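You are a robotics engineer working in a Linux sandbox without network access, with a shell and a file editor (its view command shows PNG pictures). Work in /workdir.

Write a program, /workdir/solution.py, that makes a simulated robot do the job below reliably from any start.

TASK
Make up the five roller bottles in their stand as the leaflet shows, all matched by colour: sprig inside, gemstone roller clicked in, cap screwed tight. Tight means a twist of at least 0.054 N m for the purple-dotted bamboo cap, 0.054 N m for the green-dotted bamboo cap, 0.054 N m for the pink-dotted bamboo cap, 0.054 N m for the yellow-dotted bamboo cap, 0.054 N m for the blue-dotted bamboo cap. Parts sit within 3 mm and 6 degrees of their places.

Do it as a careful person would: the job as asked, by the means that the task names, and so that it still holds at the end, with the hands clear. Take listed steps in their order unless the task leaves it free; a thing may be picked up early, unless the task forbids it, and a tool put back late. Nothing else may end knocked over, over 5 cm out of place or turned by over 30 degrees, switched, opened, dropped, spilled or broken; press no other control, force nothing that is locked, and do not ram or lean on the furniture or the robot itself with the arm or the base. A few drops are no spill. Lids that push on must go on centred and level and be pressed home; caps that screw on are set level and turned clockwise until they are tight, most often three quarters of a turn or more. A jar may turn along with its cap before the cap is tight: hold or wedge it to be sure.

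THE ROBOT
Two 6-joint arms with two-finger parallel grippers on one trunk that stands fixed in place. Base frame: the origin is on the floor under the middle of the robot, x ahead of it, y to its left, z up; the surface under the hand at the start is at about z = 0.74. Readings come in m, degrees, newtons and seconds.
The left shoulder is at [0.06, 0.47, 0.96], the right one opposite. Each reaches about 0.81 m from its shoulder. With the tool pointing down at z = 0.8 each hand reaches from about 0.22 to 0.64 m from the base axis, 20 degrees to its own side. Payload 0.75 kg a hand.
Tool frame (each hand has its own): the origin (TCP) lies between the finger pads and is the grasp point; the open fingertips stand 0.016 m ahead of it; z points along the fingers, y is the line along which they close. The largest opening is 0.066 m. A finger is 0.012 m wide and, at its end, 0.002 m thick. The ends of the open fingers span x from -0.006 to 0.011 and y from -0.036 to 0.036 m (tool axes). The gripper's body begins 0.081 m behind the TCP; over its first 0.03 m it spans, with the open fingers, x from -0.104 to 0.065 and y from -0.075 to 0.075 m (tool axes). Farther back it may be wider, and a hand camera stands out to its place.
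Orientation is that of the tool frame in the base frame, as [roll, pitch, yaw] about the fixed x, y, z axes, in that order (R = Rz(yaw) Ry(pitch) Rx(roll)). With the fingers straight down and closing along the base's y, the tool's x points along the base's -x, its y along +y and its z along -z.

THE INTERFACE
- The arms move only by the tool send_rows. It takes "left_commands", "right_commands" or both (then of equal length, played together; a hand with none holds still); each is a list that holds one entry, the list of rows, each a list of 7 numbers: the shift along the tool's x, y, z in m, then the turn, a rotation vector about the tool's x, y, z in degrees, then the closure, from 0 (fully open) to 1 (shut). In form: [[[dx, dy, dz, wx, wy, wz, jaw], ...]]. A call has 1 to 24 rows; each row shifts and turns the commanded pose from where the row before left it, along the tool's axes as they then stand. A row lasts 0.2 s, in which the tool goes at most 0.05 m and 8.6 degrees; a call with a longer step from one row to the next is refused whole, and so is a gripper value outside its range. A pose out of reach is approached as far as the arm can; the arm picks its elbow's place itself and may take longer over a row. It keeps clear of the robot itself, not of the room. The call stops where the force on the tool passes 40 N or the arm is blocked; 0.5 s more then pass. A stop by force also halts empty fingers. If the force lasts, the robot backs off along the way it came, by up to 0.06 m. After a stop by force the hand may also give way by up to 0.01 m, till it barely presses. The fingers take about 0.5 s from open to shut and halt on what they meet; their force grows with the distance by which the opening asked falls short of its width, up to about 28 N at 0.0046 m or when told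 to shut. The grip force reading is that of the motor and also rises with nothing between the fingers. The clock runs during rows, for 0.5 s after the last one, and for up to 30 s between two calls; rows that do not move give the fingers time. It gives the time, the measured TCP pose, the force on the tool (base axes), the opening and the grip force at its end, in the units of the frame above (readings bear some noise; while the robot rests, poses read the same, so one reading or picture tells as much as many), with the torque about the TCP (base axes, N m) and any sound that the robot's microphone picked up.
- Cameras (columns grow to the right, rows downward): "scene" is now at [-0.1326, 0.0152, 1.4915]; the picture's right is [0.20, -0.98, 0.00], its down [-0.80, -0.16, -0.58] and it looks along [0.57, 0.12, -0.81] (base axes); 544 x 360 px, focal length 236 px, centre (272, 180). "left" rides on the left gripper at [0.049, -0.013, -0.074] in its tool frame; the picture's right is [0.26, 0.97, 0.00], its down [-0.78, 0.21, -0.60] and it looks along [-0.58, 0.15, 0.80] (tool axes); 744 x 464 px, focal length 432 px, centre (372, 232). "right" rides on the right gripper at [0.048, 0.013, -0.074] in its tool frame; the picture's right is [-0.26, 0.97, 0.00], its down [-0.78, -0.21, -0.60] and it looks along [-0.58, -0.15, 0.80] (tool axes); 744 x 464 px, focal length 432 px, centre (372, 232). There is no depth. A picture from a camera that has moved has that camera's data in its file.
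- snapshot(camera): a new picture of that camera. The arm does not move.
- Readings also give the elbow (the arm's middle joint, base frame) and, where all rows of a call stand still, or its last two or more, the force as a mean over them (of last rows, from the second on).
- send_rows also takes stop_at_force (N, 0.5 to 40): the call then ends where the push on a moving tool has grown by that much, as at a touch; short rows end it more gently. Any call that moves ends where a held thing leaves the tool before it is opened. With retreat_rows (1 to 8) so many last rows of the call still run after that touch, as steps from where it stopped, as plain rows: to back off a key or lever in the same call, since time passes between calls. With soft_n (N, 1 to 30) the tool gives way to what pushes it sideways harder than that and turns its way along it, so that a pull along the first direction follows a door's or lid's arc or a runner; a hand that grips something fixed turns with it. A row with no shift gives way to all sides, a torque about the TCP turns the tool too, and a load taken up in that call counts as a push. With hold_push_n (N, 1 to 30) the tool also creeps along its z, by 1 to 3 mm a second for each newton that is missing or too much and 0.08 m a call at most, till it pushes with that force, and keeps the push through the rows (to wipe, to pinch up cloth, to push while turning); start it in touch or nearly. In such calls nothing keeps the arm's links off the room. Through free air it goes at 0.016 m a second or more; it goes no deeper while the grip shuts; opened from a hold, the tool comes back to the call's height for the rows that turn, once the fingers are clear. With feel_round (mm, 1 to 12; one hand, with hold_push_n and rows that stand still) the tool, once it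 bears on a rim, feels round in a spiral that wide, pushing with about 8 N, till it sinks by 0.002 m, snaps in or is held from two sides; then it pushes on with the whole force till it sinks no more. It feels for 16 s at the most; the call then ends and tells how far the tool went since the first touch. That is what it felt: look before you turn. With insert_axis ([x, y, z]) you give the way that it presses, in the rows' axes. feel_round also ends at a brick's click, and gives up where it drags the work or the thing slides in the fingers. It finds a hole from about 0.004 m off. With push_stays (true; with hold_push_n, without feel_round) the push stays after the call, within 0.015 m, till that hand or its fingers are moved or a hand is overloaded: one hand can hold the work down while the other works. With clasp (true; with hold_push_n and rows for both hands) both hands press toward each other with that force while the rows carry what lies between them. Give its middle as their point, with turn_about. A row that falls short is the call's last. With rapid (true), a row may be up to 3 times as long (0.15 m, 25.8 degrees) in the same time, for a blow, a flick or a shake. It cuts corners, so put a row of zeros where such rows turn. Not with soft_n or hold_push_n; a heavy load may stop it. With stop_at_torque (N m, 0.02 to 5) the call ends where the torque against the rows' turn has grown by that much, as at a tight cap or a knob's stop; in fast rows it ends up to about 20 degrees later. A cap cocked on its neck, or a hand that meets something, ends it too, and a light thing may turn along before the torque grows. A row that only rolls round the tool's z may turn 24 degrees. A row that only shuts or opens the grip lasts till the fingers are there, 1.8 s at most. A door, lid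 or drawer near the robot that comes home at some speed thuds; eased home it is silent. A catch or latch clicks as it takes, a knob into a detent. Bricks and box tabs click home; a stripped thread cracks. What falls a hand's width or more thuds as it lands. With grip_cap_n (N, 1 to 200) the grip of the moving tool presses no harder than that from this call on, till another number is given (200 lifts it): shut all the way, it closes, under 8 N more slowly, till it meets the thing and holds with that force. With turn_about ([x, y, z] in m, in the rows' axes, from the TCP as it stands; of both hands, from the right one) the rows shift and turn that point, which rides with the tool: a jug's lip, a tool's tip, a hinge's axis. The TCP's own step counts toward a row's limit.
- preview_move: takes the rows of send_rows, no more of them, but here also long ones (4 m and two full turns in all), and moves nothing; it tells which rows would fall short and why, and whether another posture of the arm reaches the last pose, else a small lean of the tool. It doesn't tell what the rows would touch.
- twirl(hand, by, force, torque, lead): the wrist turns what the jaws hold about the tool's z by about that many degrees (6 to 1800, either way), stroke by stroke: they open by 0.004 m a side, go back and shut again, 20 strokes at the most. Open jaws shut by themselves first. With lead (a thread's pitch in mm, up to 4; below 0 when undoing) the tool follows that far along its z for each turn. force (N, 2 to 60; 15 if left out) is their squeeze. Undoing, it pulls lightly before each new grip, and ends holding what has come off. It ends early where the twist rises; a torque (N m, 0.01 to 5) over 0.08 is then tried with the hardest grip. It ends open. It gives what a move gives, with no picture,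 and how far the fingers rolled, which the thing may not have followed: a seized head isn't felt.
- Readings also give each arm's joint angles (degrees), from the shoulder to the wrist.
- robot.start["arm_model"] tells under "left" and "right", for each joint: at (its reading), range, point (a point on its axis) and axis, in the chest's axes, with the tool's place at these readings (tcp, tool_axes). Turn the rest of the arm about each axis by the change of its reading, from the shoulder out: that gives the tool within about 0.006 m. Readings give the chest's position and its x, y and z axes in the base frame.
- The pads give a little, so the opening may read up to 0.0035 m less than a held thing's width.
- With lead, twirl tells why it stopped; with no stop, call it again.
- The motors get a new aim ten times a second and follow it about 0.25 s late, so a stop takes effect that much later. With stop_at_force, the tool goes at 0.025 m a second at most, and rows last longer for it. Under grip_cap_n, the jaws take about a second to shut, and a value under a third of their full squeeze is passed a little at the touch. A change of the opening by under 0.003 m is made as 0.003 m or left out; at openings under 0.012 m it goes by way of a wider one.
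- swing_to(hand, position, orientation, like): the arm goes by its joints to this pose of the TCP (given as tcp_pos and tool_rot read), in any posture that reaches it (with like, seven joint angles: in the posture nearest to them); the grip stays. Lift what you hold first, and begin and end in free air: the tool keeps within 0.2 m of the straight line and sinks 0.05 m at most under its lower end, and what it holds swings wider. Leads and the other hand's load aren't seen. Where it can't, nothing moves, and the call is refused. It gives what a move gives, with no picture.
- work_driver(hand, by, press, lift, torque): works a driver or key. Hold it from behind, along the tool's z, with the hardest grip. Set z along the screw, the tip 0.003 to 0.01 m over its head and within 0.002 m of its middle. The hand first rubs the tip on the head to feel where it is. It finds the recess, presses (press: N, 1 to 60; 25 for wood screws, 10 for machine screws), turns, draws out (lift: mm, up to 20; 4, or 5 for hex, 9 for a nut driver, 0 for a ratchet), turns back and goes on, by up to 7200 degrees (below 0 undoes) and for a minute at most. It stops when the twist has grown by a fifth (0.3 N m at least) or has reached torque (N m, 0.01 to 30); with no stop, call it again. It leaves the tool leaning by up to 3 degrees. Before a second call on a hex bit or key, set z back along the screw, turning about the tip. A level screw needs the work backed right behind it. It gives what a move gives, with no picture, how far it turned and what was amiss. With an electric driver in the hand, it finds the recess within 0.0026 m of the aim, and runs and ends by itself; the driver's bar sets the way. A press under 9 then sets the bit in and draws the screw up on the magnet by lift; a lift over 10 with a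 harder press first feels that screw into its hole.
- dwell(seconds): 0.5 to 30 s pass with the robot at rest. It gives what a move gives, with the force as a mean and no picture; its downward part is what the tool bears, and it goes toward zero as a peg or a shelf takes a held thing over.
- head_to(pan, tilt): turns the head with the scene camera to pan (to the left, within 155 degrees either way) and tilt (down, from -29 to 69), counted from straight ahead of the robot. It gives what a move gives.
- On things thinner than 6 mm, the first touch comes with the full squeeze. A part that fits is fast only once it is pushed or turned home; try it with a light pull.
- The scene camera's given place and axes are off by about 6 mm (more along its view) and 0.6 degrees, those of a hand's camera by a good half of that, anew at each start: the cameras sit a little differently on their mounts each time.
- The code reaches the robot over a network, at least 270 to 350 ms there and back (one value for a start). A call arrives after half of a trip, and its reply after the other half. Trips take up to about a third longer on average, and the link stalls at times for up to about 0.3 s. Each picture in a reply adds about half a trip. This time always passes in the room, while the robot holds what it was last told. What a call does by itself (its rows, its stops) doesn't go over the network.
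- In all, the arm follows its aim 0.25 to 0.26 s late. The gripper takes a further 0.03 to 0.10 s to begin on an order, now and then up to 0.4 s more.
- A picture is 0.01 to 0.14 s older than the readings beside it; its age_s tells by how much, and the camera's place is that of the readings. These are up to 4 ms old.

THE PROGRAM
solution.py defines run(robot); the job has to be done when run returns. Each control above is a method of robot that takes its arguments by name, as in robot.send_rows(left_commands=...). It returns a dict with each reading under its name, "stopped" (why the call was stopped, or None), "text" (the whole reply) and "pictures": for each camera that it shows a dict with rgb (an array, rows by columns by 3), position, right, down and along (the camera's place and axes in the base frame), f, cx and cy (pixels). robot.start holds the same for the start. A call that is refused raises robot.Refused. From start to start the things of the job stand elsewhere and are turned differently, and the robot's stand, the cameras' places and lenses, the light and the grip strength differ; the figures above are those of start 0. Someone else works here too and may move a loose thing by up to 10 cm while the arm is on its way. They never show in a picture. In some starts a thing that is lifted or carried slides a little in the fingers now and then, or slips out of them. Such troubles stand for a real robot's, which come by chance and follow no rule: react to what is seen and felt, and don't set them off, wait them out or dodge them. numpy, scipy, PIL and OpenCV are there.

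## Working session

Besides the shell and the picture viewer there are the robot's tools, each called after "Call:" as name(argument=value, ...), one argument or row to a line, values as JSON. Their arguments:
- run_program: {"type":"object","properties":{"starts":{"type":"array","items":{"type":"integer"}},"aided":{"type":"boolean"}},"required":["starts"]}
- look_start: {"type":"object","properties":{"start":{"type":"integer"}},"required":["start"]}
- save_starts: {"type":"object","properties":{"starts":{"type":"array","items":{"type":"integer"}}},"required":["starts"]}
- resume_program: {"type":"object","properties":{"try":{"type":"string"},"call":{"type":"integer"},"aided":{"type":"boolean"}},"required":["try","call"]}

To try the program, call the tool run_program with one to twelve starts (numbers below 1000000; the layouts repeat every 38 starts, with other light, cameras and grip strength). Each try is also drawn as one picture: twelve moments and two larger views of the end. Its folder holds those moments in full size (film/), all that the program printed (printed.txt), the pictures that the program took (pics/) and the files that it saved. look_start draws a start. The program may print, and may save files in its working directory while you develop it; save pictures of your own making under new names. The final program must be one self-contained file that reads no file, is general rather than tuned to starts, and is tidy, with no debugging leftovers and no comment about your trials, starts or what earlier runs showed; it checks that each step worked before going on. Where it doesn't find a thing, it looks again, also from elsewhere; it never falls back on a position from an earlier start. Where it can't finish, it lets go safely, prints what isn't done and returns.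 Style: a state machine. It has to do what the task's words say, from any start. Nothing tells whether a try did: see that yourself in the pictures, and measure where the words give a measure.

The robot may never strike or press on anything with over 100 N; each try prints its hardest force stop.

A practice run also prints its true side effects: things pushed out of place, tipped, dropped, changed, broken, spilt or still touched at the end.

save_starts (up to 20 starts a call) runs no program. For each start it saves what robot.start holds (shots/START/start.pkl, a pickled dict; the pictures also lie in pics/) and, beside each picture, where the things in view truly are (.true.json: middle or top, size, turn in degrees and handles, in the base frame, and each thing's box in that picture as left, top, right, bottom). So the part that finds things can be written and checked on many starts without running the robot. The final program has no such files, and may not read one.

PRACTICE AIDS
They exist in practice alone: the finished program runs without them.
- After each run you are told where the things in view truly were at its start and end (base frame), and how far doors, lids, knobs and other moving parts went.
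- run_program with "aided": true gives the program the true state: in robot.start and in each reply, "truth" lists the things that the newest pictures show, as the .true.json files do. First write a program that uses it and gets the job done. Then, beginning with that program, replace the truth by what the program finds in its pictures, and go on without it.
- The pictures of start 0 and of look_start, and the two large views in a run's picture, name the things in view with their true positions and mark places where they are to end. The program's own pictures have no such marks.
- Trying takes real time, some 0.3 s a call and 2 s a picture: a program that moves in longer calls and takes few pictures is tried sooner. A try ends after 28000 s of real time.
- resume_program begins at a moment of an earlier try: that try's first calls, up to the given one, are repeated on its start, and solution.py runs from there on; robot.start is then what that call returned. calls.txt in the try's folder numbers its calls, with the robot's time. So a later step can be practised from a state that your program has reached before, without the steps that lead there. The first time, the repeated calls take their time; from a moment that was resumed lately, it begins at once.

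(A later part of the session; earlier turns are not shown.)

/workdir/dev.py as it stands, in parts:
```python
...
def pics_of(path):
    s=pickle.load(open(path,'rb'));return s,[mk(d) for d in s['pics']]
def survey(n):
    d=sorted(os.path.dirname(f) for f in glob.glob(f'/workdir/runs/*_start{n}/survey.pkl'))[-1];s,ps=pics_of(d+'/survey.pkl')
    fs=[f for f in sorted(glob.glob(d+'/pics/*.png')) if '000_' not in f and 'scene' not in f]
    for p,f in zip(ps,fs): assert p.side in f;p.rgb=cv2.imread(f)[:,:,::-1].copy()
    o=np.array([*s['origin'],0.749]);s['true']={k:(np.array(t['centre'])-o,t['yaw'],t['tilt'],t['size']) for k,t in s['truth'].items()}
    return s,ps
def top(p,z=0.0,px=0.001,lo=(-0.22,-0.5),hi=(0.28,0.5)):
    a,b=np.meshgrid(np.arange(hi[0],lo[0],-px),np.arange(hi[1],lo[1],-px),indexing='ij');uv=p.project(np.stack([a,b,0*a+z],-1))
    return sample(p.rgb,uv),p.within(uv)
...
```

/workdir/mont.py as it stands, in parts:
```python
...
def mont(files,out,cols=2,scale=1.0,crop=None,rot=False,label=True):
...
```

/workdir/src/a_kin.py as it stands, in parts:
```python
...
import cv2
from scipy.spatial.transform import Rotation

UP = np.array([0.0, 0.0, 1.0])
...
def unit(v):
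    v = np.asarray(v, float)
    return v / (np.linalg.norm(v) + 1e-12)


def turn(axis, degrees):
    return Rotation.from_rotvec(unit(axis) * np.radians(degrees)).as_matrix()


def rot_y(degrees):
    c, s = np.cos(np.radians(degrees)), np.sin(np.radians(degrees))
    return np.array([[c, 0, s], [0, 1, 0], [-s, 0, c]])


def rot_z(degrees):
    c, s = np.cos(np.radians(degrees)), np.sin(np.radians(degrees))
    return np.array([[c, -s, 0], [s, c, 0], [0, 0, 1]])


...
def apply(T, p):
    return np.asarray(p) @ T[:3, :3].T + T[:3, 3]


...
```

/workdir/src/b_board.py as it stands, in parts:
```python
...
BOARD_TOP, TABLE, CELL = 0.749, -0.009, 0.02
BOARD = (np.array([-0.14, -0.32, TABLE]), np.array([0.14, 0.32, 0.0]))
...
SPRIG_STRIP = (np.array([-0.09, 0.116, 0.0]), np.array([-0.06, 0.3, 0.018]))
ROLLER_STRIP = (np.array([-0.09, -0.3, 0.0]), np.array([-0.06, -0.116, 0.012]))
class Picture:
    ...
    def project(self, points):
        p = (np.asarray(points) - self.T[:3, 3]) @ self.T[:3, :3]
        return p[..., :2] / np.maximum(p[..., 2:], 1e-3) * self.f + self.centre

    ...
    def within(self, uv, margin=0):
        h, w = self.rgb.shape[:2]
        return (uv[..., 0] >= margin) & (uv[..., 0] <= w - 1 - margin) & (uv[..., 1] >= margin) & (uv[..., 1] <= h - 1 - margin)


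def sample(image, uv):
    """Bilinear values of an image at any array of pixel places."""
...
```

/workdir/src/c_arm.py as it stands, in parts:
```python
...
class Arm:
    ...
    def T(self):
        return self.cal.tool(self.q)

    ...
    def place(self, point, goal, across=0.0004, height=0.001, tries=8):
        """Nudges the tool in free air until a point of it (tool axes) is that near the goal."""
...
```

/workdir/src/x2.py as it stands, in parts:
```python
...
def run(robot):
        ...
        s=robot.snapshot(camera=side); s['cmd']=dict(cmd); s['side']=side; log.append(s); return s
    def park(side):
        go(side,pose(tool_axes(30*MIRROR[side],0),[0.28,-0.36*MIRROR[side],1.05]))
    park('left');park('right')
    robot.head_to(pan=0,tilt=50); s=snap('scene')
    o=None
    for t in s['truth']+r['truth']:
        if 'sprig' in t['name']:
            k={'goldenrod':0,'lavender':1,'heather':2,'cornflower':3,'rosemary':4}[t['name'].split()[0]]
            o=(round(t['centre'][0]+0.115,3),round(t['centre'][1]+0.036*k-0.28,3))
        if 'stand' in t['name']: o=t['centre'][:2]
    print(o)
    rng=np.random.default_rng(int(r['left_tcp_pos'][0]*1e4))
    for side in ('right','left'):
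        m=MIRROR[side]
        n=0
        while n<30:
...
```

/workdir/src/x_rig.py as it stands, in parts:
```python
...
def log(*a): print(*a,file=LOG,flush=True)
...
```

View /workdir/v/m.png

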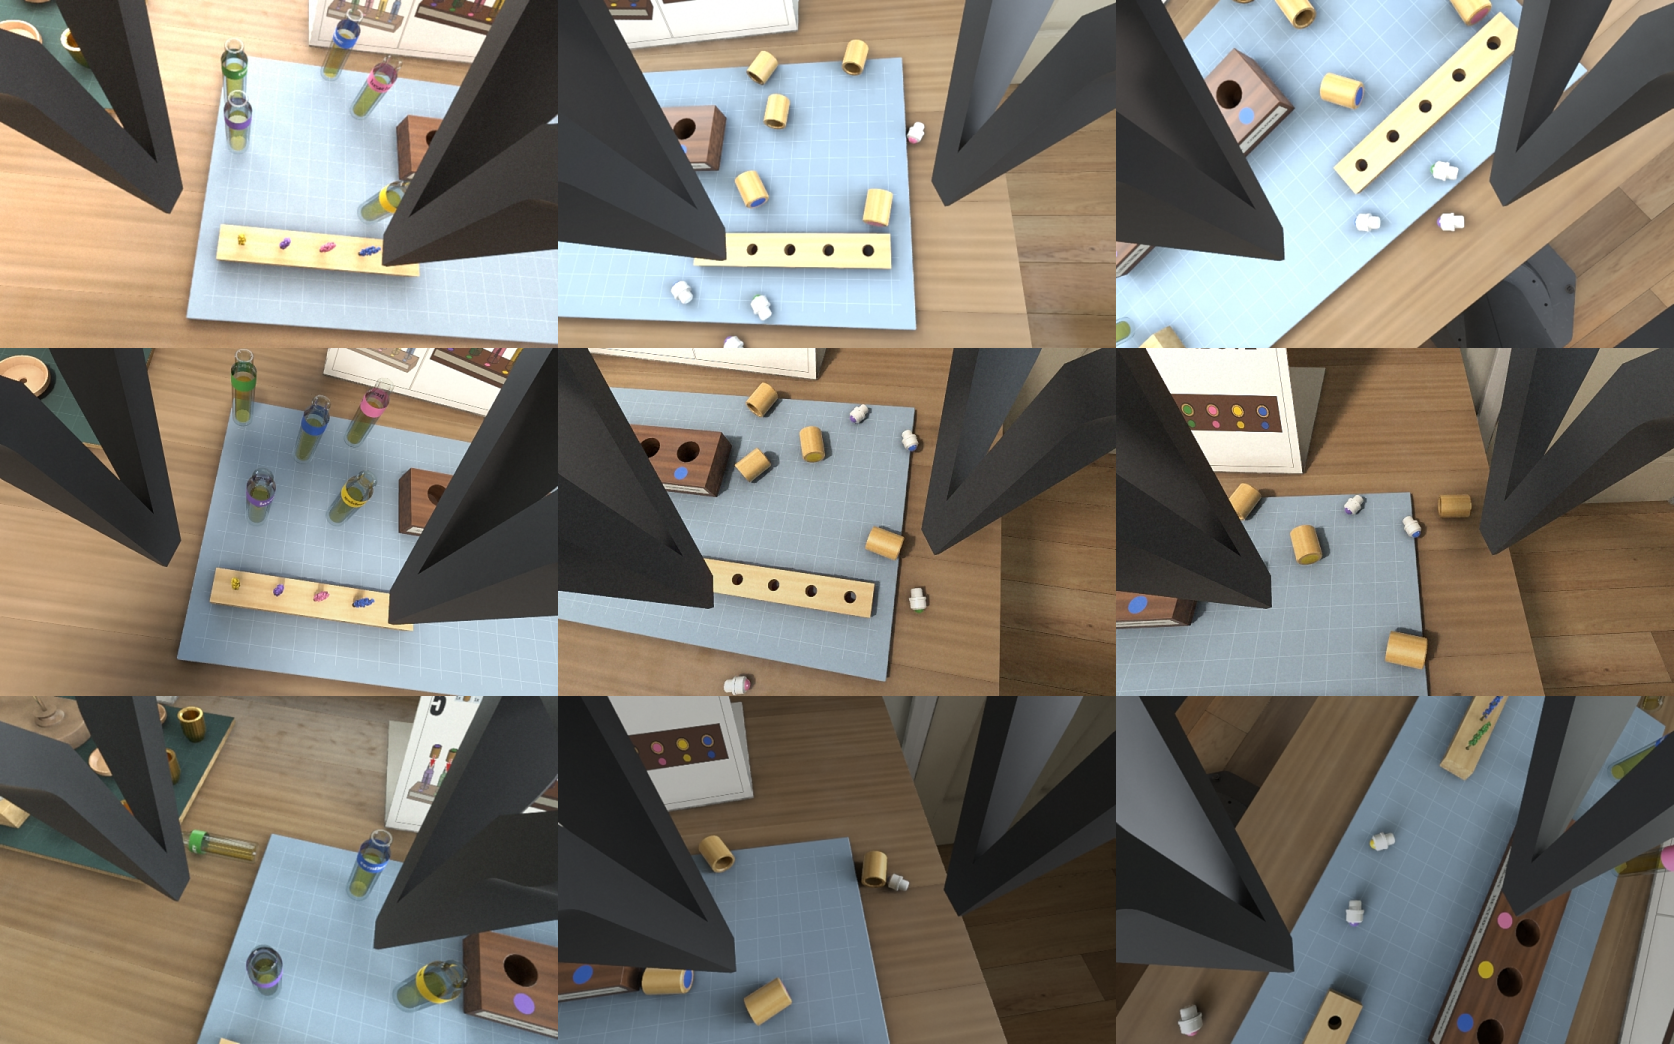

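```bash
cd /workdir; cat > t21.py <<'E'
from dev import *
import collections
COL=dict(purple=('lavender','amethyst','purple'),green=('rosemary','jade','green'),pink=('heather','rose q','pink'),yellow=('goldenrod','citrine','yellow'),blue=('cornflower','lapis','blue-d'))
def mask(p):
    m=np.zeros(p.rgb.shape[:2],np.uint8)
    for s in(1,-1):
        uv=p.project(apply(p.tool,(FINGER+[0,p.width/2,0])*[1,s,1]));cv2.fillConvexPoly(m,cv2.convexHull(np.clip(uv,-5000,5000).astype(np.int32)),1)
    return cv2.dilate(m,np.ones((9,9),np.uint8))
D=collections.defaultdict(list)
for n in range(12):
    s,ps=survey(n)
    for p in ps:
        m=mask(p);g=cv2.GaussianBlur(p.rgb.astype(np.float32),(0,0),0.8);eye=p.T[:3,3]
        def put(k,P):
            uv=p.project(P)
            if p.within(uv,3) and not m[int(uv[1]),int(uv[0])]: D[k].append((n,*sample(g,uv[None])[0]))
        for i,c in enumerate(COL):
            put('dot '+c,np.array([0.02,0.092-0.046*i,0.028]));put('hole',np.array([0.045,0.092-0.046*i,0.028]));put('stand',np.array([0.03,0.115-0.046*i,0.028]))
            for k,(ctr,yaw,tilt,size) in s['true'].items():
                if not k.startswith(COL[c]): continue
                a=turn([0,0,1],yaw)@rot_y(tilt)@UP;v=unit(eye-ctr)
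                if 'bottle' in k and tilt<5 and v[2]<0.9:
                    put('band '+c,ctr+[0,0,0.0185]+unit(v*[1,1,0])*0.0115);put('oil',ctr+[0,0,-0.02])
                if 'sprig' in k: put('sprig '+c,ctr+[0,0,0.018])
                if 'bamboo' in k and tilt>80 and v[2]>0.8: put('cap',ctr)
                if 'ball' in k: put('roller',ctr)
        for x,y in((-0.05,0.03),(-0.11,0.1),(-0.11,-0.1),(0.11,0.03),(0.0,0.25),(0,-0.25)): put('board',np.array([x,y,0]))
        for x,y in((-0.16,0.03),(0.16,0.0),(0,0.36),(0,-0.36),(0.2,-0.3)): put('table',np.array([x,y,-0.009]))
        put('strip',np.array([-0.075,-0.19,0.012]));put('strip',np.array([-0.084,0.19,0.018]))
im=np.full((800,900,3),255,np.uint8)
for k,v in sorted(D.items()):
    v=np.array(v);l=np.log(v[:,1:]+6);a,b=l[:,0]-l[:,1],l[:,2]-l[:,1]
    print('%-13s'%k,len(v),'R/G',np.percentile(a,[10,50,90]),'B/G',np.percentile(b,[10,50,90]),'rgb',np.median(v[:,1:],0).round())
    for x,y,c in zip(a,b,v[:,1:]): cv2.circle(im,(int(450+x*350),int(300-y*280)),2,tuple(float(t) for t in c[::-1]*230/c.max()*(0.6 if k.startswith(('sprig','hole')) else 1)),-1)
cv2.imwrite('v/a.png',im)
s,ps=survey(1);ims=[]
for p in (ps[1],ps[13]):
    i=p.rgb.copy();i[mask(p)>0,0]+=80;ims.append(i[:,:,::-1].copy())
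s,ps=pics_of('runs/022_start1/state.pkl')
for p in (ps[0],ps[1]):
    i=p.rgb.copy();i[mask(p)>0,0]+=80;ims.append(i[:,:,::-1].copy())
mont(ims,'v/b.png',1,0.43);mont([im,cv2.imread('v/b.png')],'v/m.png',2)
E
python t21.py
```

```text
band blue     61 R/G [-0.52 -0.21 -0.14] B/G [0.21 0.34 0.61] rgb [ 82. 106. 153.]
band green    40 R/G [-0.62 -0.54 -0.23] B/G [-0.7  -0.66 -0.27] rgb [ 68. 110.  62.]
band pink     57 R/G [0.54 0.58 0.62] B/G [0.24 0.28 0.32] rgb [144.  78. 105.]
band purple   31 R/G [0.06 0.23 0.28] B/G [0.22 0.53 0.67] rgb [122.  98. 168.]
band yellow   42 R/G [0.12 0.14 0.21] B/G [-1.48 -1.36 -1.09] rgb [146. 127.  29.]
board         580 R/G [-0.17 -0.14 -0.09] B/G [0.04 0.1  0.15] rgb [147. 168. 189.]
cap           284 R/G [0.14 0.19 0.22] B/G [-0.48 -0.42 -0.36] rgb [199. 163. 104.]
dot blue      103 R/G [-0.47 -0.38 -0.27] B/G [0.38 0.52 0.59] rgb [ 76. 117. 204.]
dot green     111 R/G [-0.55 -0.48 -0.41] B/G [-0.64 -0.56 -0.42] rgb [ 96. 161.  91.]
dot pink      104 R/G [0.33 0.47 0.54] B/G [0.19 0.24 0.3 ] rgb [232. 142. 187.]
dot purple    97 R/G [0.16 0.21 0.25] B/G [0.46 0.55 0.62] rgb [139. 112. 202.]
dot yellow    103 R/G [0.01 0.11 0.15] B/G [-1.3  -1.02 -0.56] rgb [231. 206.  71.]
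hole          459 R/G [0.32 0.44 0.54] B/G [-0.49 -0.37 -0.22] rgb [25. 14.  7.]
oil           270 R/G [-0.13 -0.09  0.16] B/G [-0.62 -0.48 -0.37] rgb [102. 111.  68.]
roller        385 R/G [-0.04 -0.    0.03] B/G [-0.06 -0.01  0.03] rgb [208. 210. 208.]
sprig blue    76 R/G [-0.42 -0.36 -0.19] B/G [0.3  0.54 0.61] rgb [ 58.  86. 147.]
sprig green   82 R/G [-0.51 -0.43 -0.32] B/G [-0.59 -0.53 -0.47] rgb [ 64. 100.  56.]
sprig pink    89 R/G [0.46 0.54 0.63] B/G [0.21 0.27 0.34] rgb [154.  88. 116.]
sprig purple  69 R/G [0.1  0.16 0.24] B/G [0.4  0.51 0.61] rgb [ 83.  70. 120.]
sprig yellow  56 R/G [0.05 0.11 0.18] B/G [-1.19 -0.89 -0.73] rgb [159. 139.  49.]
stand         505 R/G [0.17 0.27 0.33] B/G [-0.29 -0.22 -0.1 ] rgb [131.  99.  79.]
strip         211 R/G [0.   0.13 0.17] B/G [-0.32 -0.29 -0.22] rgb [218. 189. 144.]
table         301 R/G [0.13 0.17 0.22] B/G [-0.29 -0.24 -0.18] rgb [134. 112.  87.]
```

View /workdir/v/m.png

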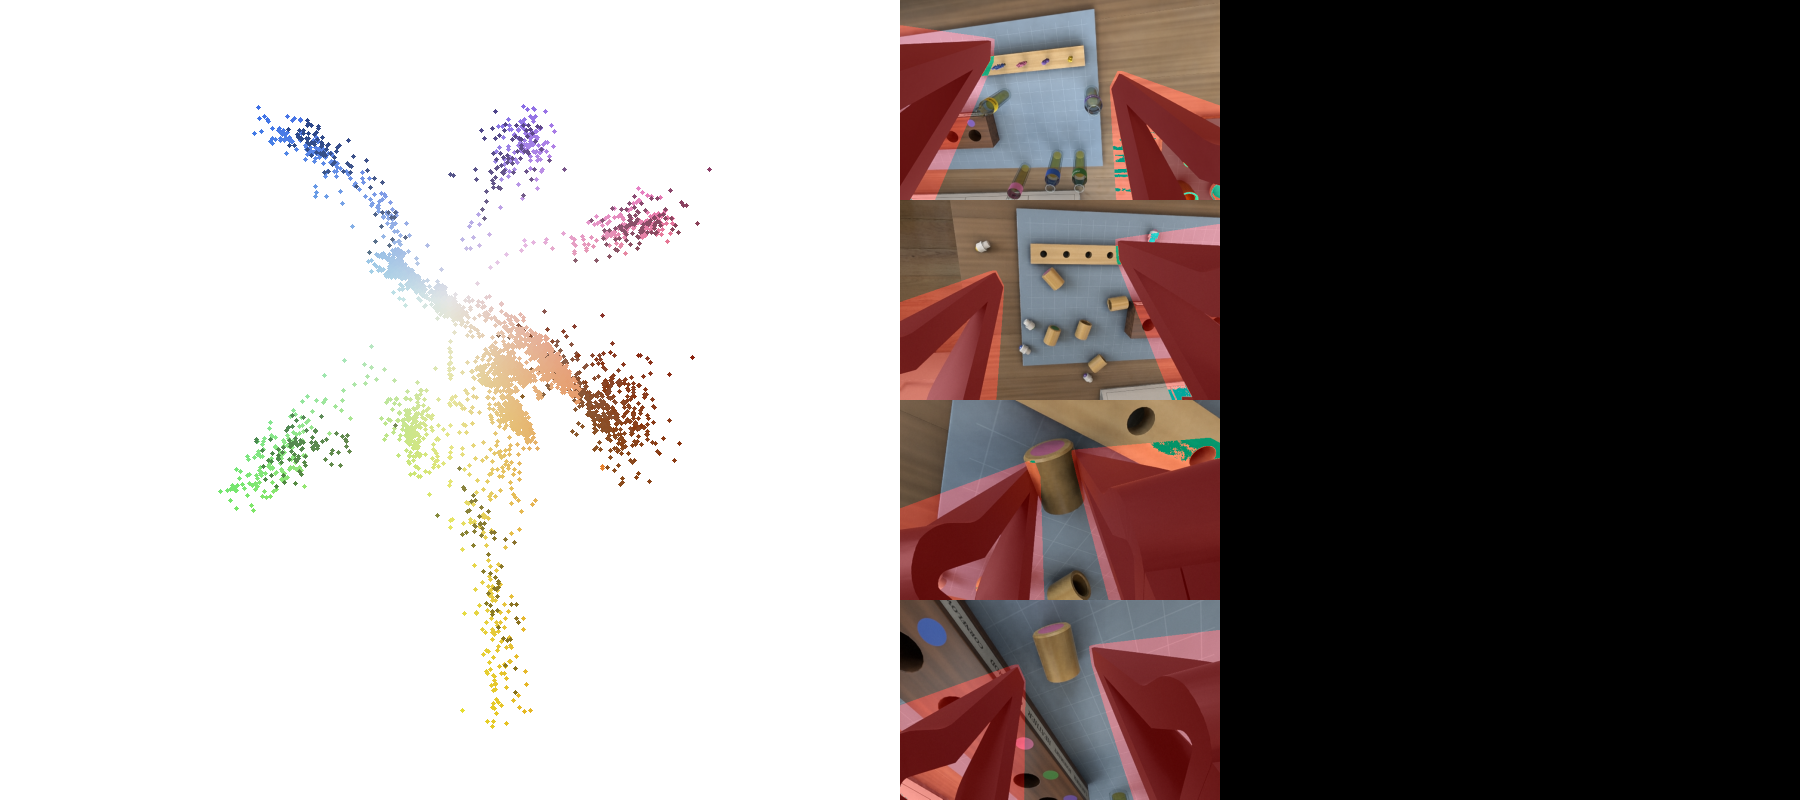

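```bash
cd /workdir; cat > src/e_see.py <<'E'


# ---------------------------------------------------------------- the parts and how they look

COLOURS = {"purple": (0.22, 0.55), "green": (-0.5, -0.58), "pink": (0.55, 0.27), "yellow": (0.13, -1.15), "blue": (-0.42, 0.55)}
STAND_TOP, HOLE_FLOOR, HOLE_X, DOT_X = 0.028, 0.006, 0.005, -0.02
STAND_BOX = (np.array([-0.032, -0.122, 0.0]), np.array([0.032, 0.122, STAND_TOP]))
SLOT_Y = {colour: 0.092 - 0.046 * i for i, colour in enumerate(COLOURS)}
CIRCLE = np.stack([np.cos(np.arange(20) * np.pi / 10), np.sin(np.arange(20) * np.pi / 10)], 1) * 1.008


class Kind:
    """A body of revolution as convex pieces: (look, rings), a ring being (height above the foot, radius) in mm."""

    def __init__(self, name, length, radius, looks, pieces, mark, rest_tilt=0.0):
        self.name, self.length, self.radius, self.looks, self.rest_tilt = name, length / 1000, radius / 1000, looks, rest_tilt
        self.mark = (mark - length / 2) / 1000
        clouds = [np.vstack([np.c_[CIRCLE * r, np.full(len(CIRCLE), h - length / 2)] for h, r in rings]) / 1000 for _, rings in pieces]
        ends = np.cumsum([0] + [len(cloud) for cloud in clouds])
        self.points = np.vstack(clouds)
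        self.pieces = [(looks.index(look), cloud[:, 2].mean(), slice(a, b)) for (look, _), cloud, a, b in zip(pieces, clouds, ends, ends[1:])]


BOTTLE = Kind("bottle", 88, 11.5, ("oil", "colour"), [("oil", [(3, 9), (50, 9)]), ("colour", [(56, 11.6), (69, 11.6)])], 62.5)
SPRIG = Kind("sprig", 62, 3.2, ("stem", "colour"), [("stem", [(0, 0.8), (26, 0.8)]), ("colour", [(26, 2.2), (32, 3.2), (54, 3.0), (62, 1.5)])], 45)
ROLLER = Kind("roller", 22, 7.0, ("white", "colour"), [
    ("white", [(0, 4.5), (1, 5), (8, 5)]), ("white", [(8, 7.5), (10, 7.5)]), ("white", [(10, 6.8), (16.5, 6.8), (18.5, 5.2)]),
    ("colour", [(18.5, 4.7), (20, 3.9), (21.3, 2.5), (22, 0.5)])], 11, rest_tilt=4.0)
CAP = Kind("cap", 30, 11.5, ("bamboo", "colour", "hollow"), [
    ("hollow", [(-0.01, 8.2)]), ("bamboo", [(0, 11.5), (29, 11.5), (30, 10.5)]), ("colour", [(30.01, 8)])], 15)
DOT = Kind("dot", 0, 7.25, ("colour",), [("colour", [(0, 7.25)])], 0)


class Thing:
    """A part: its middle and its axis from the foot (the end that goes in first) to the top."""

    def __init__(self, kind, colour, centre, axis):
        self.kind, self.colour, self.centre, self.axis = kind, colour, np.asarray(centre, float), unit(axis)

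    def __str__(self):
        return f"{self.colour or 'a'} {self.kind.name}"

    def at(self, height):
        return self.centre + self.axis * (height - self.kind.length / 2)

    @property
    def foot(self):
        return self.at(0.0)

    @property
    def lies(self):
        return abs(self.axis[2]) < 0.7

    def carried(self, T):
        return Thing(self.kind, self.colour, apply(T, self.centre), T[:3, :3] @ self.axis)

    def points(self):
        x, y, z = self.axis if self.axis[2] >= 0 else -self.axis
        k = 1 / (1 + z)
        return self.kind.points @ np.array([[1 - k * x * x, -k * x * y, -x], [-k * x * y, 1 - k * y * y, -y], self.axis]) + self.centre


def ground(points):
    """The height of the table, the board or its strips under these points."""
    points = np.asarray(points)
    z = np.full(points.shape[:-1], TABLE)
    for low, high in (BOARD, SPRIG_STRIP, ROLLER_STRIP):
        z = np.where(((points[..., :2] > low[:2]) & (points[..., :2] < high[:2])).all(-1), high[2], z)
    return z


def level(heading):
    return np.array([np.cos(np.radians(heading)), np.sin(np.radians(heading)), 0.0])


def bearing(v):
    return np.degrees(np.arctan2(v[1], v[0]))


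def lying(kind, colour, place, heading, floor):
    axis = level(heading) - UP * np.tan(np.radians(kind.rest_tilt))
    return Thing(kind, colour, [place[0], place[1], floor + kind.radius], axis)


def standing(kind, colour, place, floor, way=1.0):
    return Thing(kind, colour, [place[0], place[1], floor + kind.length / 2], UP * way)


def tints(rgb):
    """Log ratios red/green and blue/green, which hardly change with the light, and the log brightness."""
    logs = np.log(np.asarray(rgb, np.float32) + 6)
    return logs[..., 0] - logs[..., 1], logs[..., 2] - logs[..., 1], logs[..., 1]


def likeness(look, red, blue, light):
    """How much pixels look like a material; about 1 more on it than beside it."""
    if look == "colour":
        return np.max([likeness(colour, red, blue, light) for colour in COLOURS], 0)
    if look in COLOURS:
        r, b = COLOURS[look]
        size = (r * r + b * b) ** 0.5
        along, across = (red * r + blue * b) / size ** 2, abs(red * b - blue * r) / size
        least = 0.45 if look == "yellow" else 0.3
        return np.clip((along - least) / (0.8 - least), 0, 1) * np.clip(2.2 - across / 0.12, 0, 1) * np.clip((light - 2.9) / 0.4, 0, 1)
    if look == "bamboo":
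        return np.clip((-blue - 0.15) / 0.25, 0, 1.2) * np.clip((red + 0.08) / 0.08, 0, 1) * np.clip((0.42 - red) / 0.14, 0, 1)
    if look == "white":
        return 1.2 * (light + np.minimum(0, np.minimum(red, blue))) - 2.0 * np.minimum(abs(red - blue), 0.3)
    if look == "hollow":
        return -0.6 * light * np.float32(1) - likeness("colour", red, blue, light)
    if look == "oil":
        return 0.8 * np.clip(-blue - 0.7 * red, -0.1, 0.6)
    return np.clip(-blue - red, 0, 0.6) - 0.5 * light


def hidden_by_fingers(picture):
    mask = np.zeros(picture.rgb.shape[:2], np.uint8)
    for side in (1, -1):
        for piece in FINGER[FINGER[:, 2] >= -0.0255], FINGER[FINGER[:, 2] <= -0.0245]:
            uv = picture.project(apply(picture.tool, (piece + [0, picture.width / 2, 0]) * [1, side, 1]))
            cv2.fillConvexPoly(mask, cv2.convexHull(np.clip(uv, -5000, 5000).astype(np.int32)), 1)
    return cv2.dilate(mask, np.ones((9, 9), np.uint8))


def blurred(image, sigma):
    return cv2.GaussianBlur(image, (0, 0), sigma).reshape(image.shape)


class Patch:
    """The part of a picture round a thing, resampled to a fixed scale and filtered so that outlines stand out."""

    def __init__(self, picture, thing, reach, pixel, edge):
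        self.picture, self.eye = picture, picture.T[:3, 3]
        zoom = max(0.03, (thing.centre - self.eye) @ picture.T[:3, 2]) / picture.f / pixel
        uv = picture.project(thing.points()) * zoom
        limit = np.array(picture.rgb.shape[1::-1]) * zoom
        corner = np.clip(uv.min(0) - reach / pixel, 0, limit - 8)
        size = tuple(int(v) for v in np.clip(uv.max(0) + reach / pixel, corner + 8, limit) - corner)
        warp = np.c_[np.eye(2) * zoom, -corner]
        self.zoom, self.corner, self.edge = zoom, corner, edge / pixel
        rgb = picture.rgb if zoom > 0.7 else blurred(picture.rgb, 0.4 / zoom)
        self.rgb = cv2.warpAffine(rgb, warp, size, borderMode=cv2.BORDER_REPLICATE)
        self.valid = (cv2.warpAffine(picture.hidden, warp, size, borderValue=1) == 0).astype(np.float32)[..., None]
        self.spread = [blurred(self.valid, self.edge * k) + 1e-4 for k in (0.25, 1.0)]
        seen = tints(self.rgb)
        looks = [thing.colour if look == "colour" and thing.colour else look for look in thing.kind.looks]
        self.evidence = self.outlines(np.stack([likeness(look, *seen) for look in looks], -1).astype(np.float32))
        self.inks = [tuple(row) for row in np.eye(4)]

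    def outlines(self, image):
        image = image * self.valid
        return self.valid * (blurred(image, self.edge * 0.25) / self.spread[0] - blurred(image, self.edge) / self.spread[1])

    def draw(self, thing, points):
        canvas = np.zeros_like(self.evidence)
        uv = (np.clip(self.picture.project(points) * self.zoom - self.corner, -2000, 2000) * 16).astype(np.int32)
        eye_height = (self.eye - thing.centre) @ thing.axis
        for look, _, span in sorted(thing.kind.pieces, key=lambda piece: -abs(piece[1] - eye_height)):
            cv2.fillConvexPoly(canvas, cv2.convexHull(uv[span]), self.inks[look], cv2.LINE_8, 4)
        if thing.kind is BOTTLE:
            area, through = cv2.intersectConvexConvex(*(cv2.convexHull(ring) for ring in np.split(uv[-2 * len(CIRCLE):].astype(np.float32), 2)))
            if area > 0:
                cv2.fillConvexPoly(canvas, through.astype(np.int32), (0, 0, 0, 0), cv2.LINE_8, 4)
        return canvas

    def score(self, thing, points):
        return float(np.vdot(self.draw(thing, points), self.evidence))

    def agreement(self, thing):
        """Sums over the thing's outline: model times picture, model squared, picture squared."""
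        model = self.outlines(self.draw(thing, thing.points()))
        near = blurred(abs(model), self.edge * 0.7) > 0.03
        return np.array([np.vdot(model, self.evidence), np.vdot(model, model), np.vdot(self.evidence * near, self.evidence)])


class Sight:
    """A thing as several pictures show it."""

    def __init__(self, pictures, thing, fine=True):
        scale = (0.006, 0.0004, 0.0014) if fine else (0.02, 0.001, 0.0035)
        self.patches = [Patch(picture, thing, *scale) for picture in pictures]
        self.step = scale[2] * 0.7

    def score(self, thing):
        points = thing.points()
        return sum(patch.score(thing, points) for patch in self.patches)

    def match(self, thing):
        """0 to 1: how well the outlines agree, less where they are faint."""
        both, model, seen = sum(patch.agreement(thing) for patch in self.patches) + 1e-6
        return float(both / np.sqrt(model * seen) * np.clip(both / model / 0.35, 0, 1))

    def fit(self, thing, shifts, turns=(), about=None):
        """The pose that fits best, shifted along and turned about the given axes."""
        about = thing.centre if about is None else about
        shifts, turns = np.reshape(shifts, (-1, 3)), np.reshape(turns, (-1, 3)) / (0.4 * max(thing.kind.length, 0.01))

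        def posed(x):
            w = x[len(shifts):] @ turns
            centre, axis = thing.centre - about, thing.axis
            if len(turns):
                R = cv2.Rodrigues(w)[0]
                centre, axis = R @ centre, R @ axis
            return Thing(thing.kind, thing.colour, about + centre + x[:len(shifts)] @ shifts, axis)

        n = len(shifts) + len(turns)
        x = np.zeros(n)
        for step in (self.step, -0.5 * self.step):
            options = {"initial_simplex": x + np.vstack([np.zeros(n), np.eye(n)]) * step, "xatol": 0.08 * self.step, "fatol": np.inf, "maxfev": 30 * n}
            x = minimize(lambda v: -self.score(posed(v)), x, method="Nelder-Mead", options=options).x
        return posed(x)

    def settle(self, thing):
        """The best pose of a thing that rests level at its present height."""
        return self.fit(thing, np.eye(3)[:2], [UP] if thing.lies else [])


def views_of(thing, pictures, most=5):
    """The nearest pictures that show the thing clear of the fingers."""
    points = np.vstack([thing.at(thing.kind.length / 2 + thing.kind.mark) + np.vstack([np.eye(3), -np.eye(3)]) * 0.006])
    good = []
    for picture in pictures:
        uv = picture.project(points)
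        if picture.within(uv, 4).all() and not picture.hidden[uv[:, 1].astype(int), uv[:, 0].astype(int)].any():
            good.append(picture)
    return sorted(good, key=lambda picture: np.linalg.norm(picture.T[:3, 3] - thing.centre))[:most]


def from_above(pictures, window, height, pixel=0.0025):
    """Each picture laid on a surface seen from above: the grid, and for each picture its tints and where they count."""
    x, y = np.meshgrid(*(np.arange(a, b, pixel) for a, b in zip(*window)), indexing="ij")
    grid = np.stack([x, y, 0 * x], -1)
    grid[..., 2] = height(grid)
    layers = []
    for picture in pictures:
        uv = picture.project(grid)
        valid = picture.within(uv, 2) & (sample(picture.hidden, uv) == 0)
        if valid.any():
            layers.append((tints(sample(blurred(picture.rgb, 1.0), uv)), valid.astype(np.float32)))
    return grid, layers


def spots(view, look, radius, most):
    """Places where a blob of that look and size stands out in all the pictures, the clearest first."""
    grid, layers = view
    sigma = radius / (grid[1, 0, 0] - grid[0, 0, 0])
    total, count = np.zeros(grid.shape[:2], np.float32), 0.5
    for seen, valid in layers:
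        image = likeness(look, *seen).astype(np.float32) * valid
        inner, outer = (blurred(image, sigma * k) / (blurred(valid, sigma * k) + 1e-3) for k in (0.55, 1.4))
        weight = valid * blurred(valid, sigma) ** 4
        total, count = total + weight * np.sqrt(np.clip(inner - outer, 0, 0.4)), count + weight
    total = total / count
    peaks = (total == cv2.dilate(total, np.ones((5, 5), np.uint8))) & (total > 0.13)
    return grid[peaks][np.argsort(-total[peaks])[:most]]


def best_pose(guesses, pictures):
    """The best fit that starts from one of these guesses (all about one place), and how well it matches."""
    pictures = views_of(guesses[0], pictures, 4)
    if not pictures:
        return guesses[0], 0.0
    kind = guesses[0].kind
    shared = kind is not BOTTLE and Sight(pictures, guesses[0], fine=False)
    rough = [(shared or Sight(pictures, guess, fine=False), guess) for guess in guesses]
    rough = sorted(rough, key=lambda pair: -pair[0].score(pair[1]))[:4]
    sight, thing = max(((sight, sight.settle(guess)) for sight, guess in rough), key=lambda pair: pair[0].score(pair[1]))
    if sight.match(thing) < 0.3:
        return thing, 0.0
    sight = Sight(pictures, thing)
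    options = [thing]
    if kind in (ROLLER, CAP):
        options.append(Thing(kind, thing.colour, thing.centre, thing.axis * ([-1, -1, 1] if thing.lies else -1)))
    thing = max((sight.settle(option) for option in options), key=sight.score)
    return thing, sight.match(thing)
E
sed -i 's/^from scipy.spatial.transform import Rotation/from scipy.optimize import minimize\nfrom scipy.spatial.transform import Rotation/' src/a_kin.py
cat >> dev.py <<'E'
NAMES=dict(purple=('lavender','amethyst','purple'),green=('rosemary','jade','green'),pink=('heather','rose q','pink'),yellow=('goldenrod','citrine','yellow'),blue=('cornflower','lapis','blue-d'))
def true_things(s):
    out=[]
    for k,(c,yaw,tilt,size) in s['true'].items():
        col=[c_ for c_ in NAMES if k.startswith(NAMES[c_])]
        if not col: continue
        kind=BOTTLE if 'bottle' in k else SPRIG if 'sprig' in k else CAP if 'cap' in k else ROLLER
        t=Thing(kind,col[0],c,rot_z(yaw-90)@rot_y(tilt)@UP);t.yaw=yaw;t.tilt=tilt;out.append(t)
    return out
def prep(ps):
    for p in ps: p.hidden=hidden_by_fingers(p)
    return ps
def overlay(p,t,size=150,reach=0.006):
    pa=Patch(p,t,reach,0.0002,0.0014);im=pa.rgb[:,:,::-1].copy();c=pa.draw(t,t.points())
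    for k in range(c.shape[2]):
        cs,_=cv2.findContours((c[...,k]>0.5).astype(np.uint8),cv2.RETR_LIST,cv2.CHAIN_APPROX_NONE)
        for q in cs:
            for u,v in q[::4,0]: im[v,u]=[(0,0,255),(0,255,0),(255,255,0)][k]
    return cv2.resize(im,None,fx=size/max(im.shape),fy=size/max(im.shape),interpolation=cv2.INTER_AREA) if size else im
E
cat > t22.py <<'E'
from dev import *
s,ps=survey(1);prep(ps);ims=[]
for t in true_things(s):
    if t.colour not in('pink','blue'): continue
    if t.lies: g=[lying(t.kind,None,t.centre,h,ground(t.centre)) for h in range(0,360,20)]
    else: g=[t]
    t0=time.time();f,m=best_pose(g,ps);print(t,t.yaw,t.tilt,(f.centre-t.centre)*1000,round(bearing(f.axis)),'%.2f'%m,'%.2fs'%(time.time()-t0))
    ims+=[overlay(p,f,250) for p in (views_of(f,ps)*3)[:3]]
mont(ims,'v/m.png',6)
E
python t22.py
```

```text
pink bottle 118.0 0 [ 0.58 -0.29  0.  ] 0 0.48 0.03s
pink sprig -90.0 0 [0.91 0.45 0.  ] 0 0.47 0.02s
blue bottle 97.0 0 [0.43 0.24 0.  ] 0 0.35 0.03s
pink cap -48.0 90 [ 0.07  0.77 -0.5 ] -138 0.61 0.08s
blue roller -50.0 94 [ 0.15  0.18 -0.  ] -126 0.67 0.09s
blue sprig -90.0 0 [-0.23  0.05  0.  ] 0 0.30 0.02s
blue cap -171.0 90 [-0.24  1.13 -0.5 ] 98 0.49 0.08s
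pink roller -120.0 94 [-0.12  0.4  -0.  ] 164 0.77 0.09s
```

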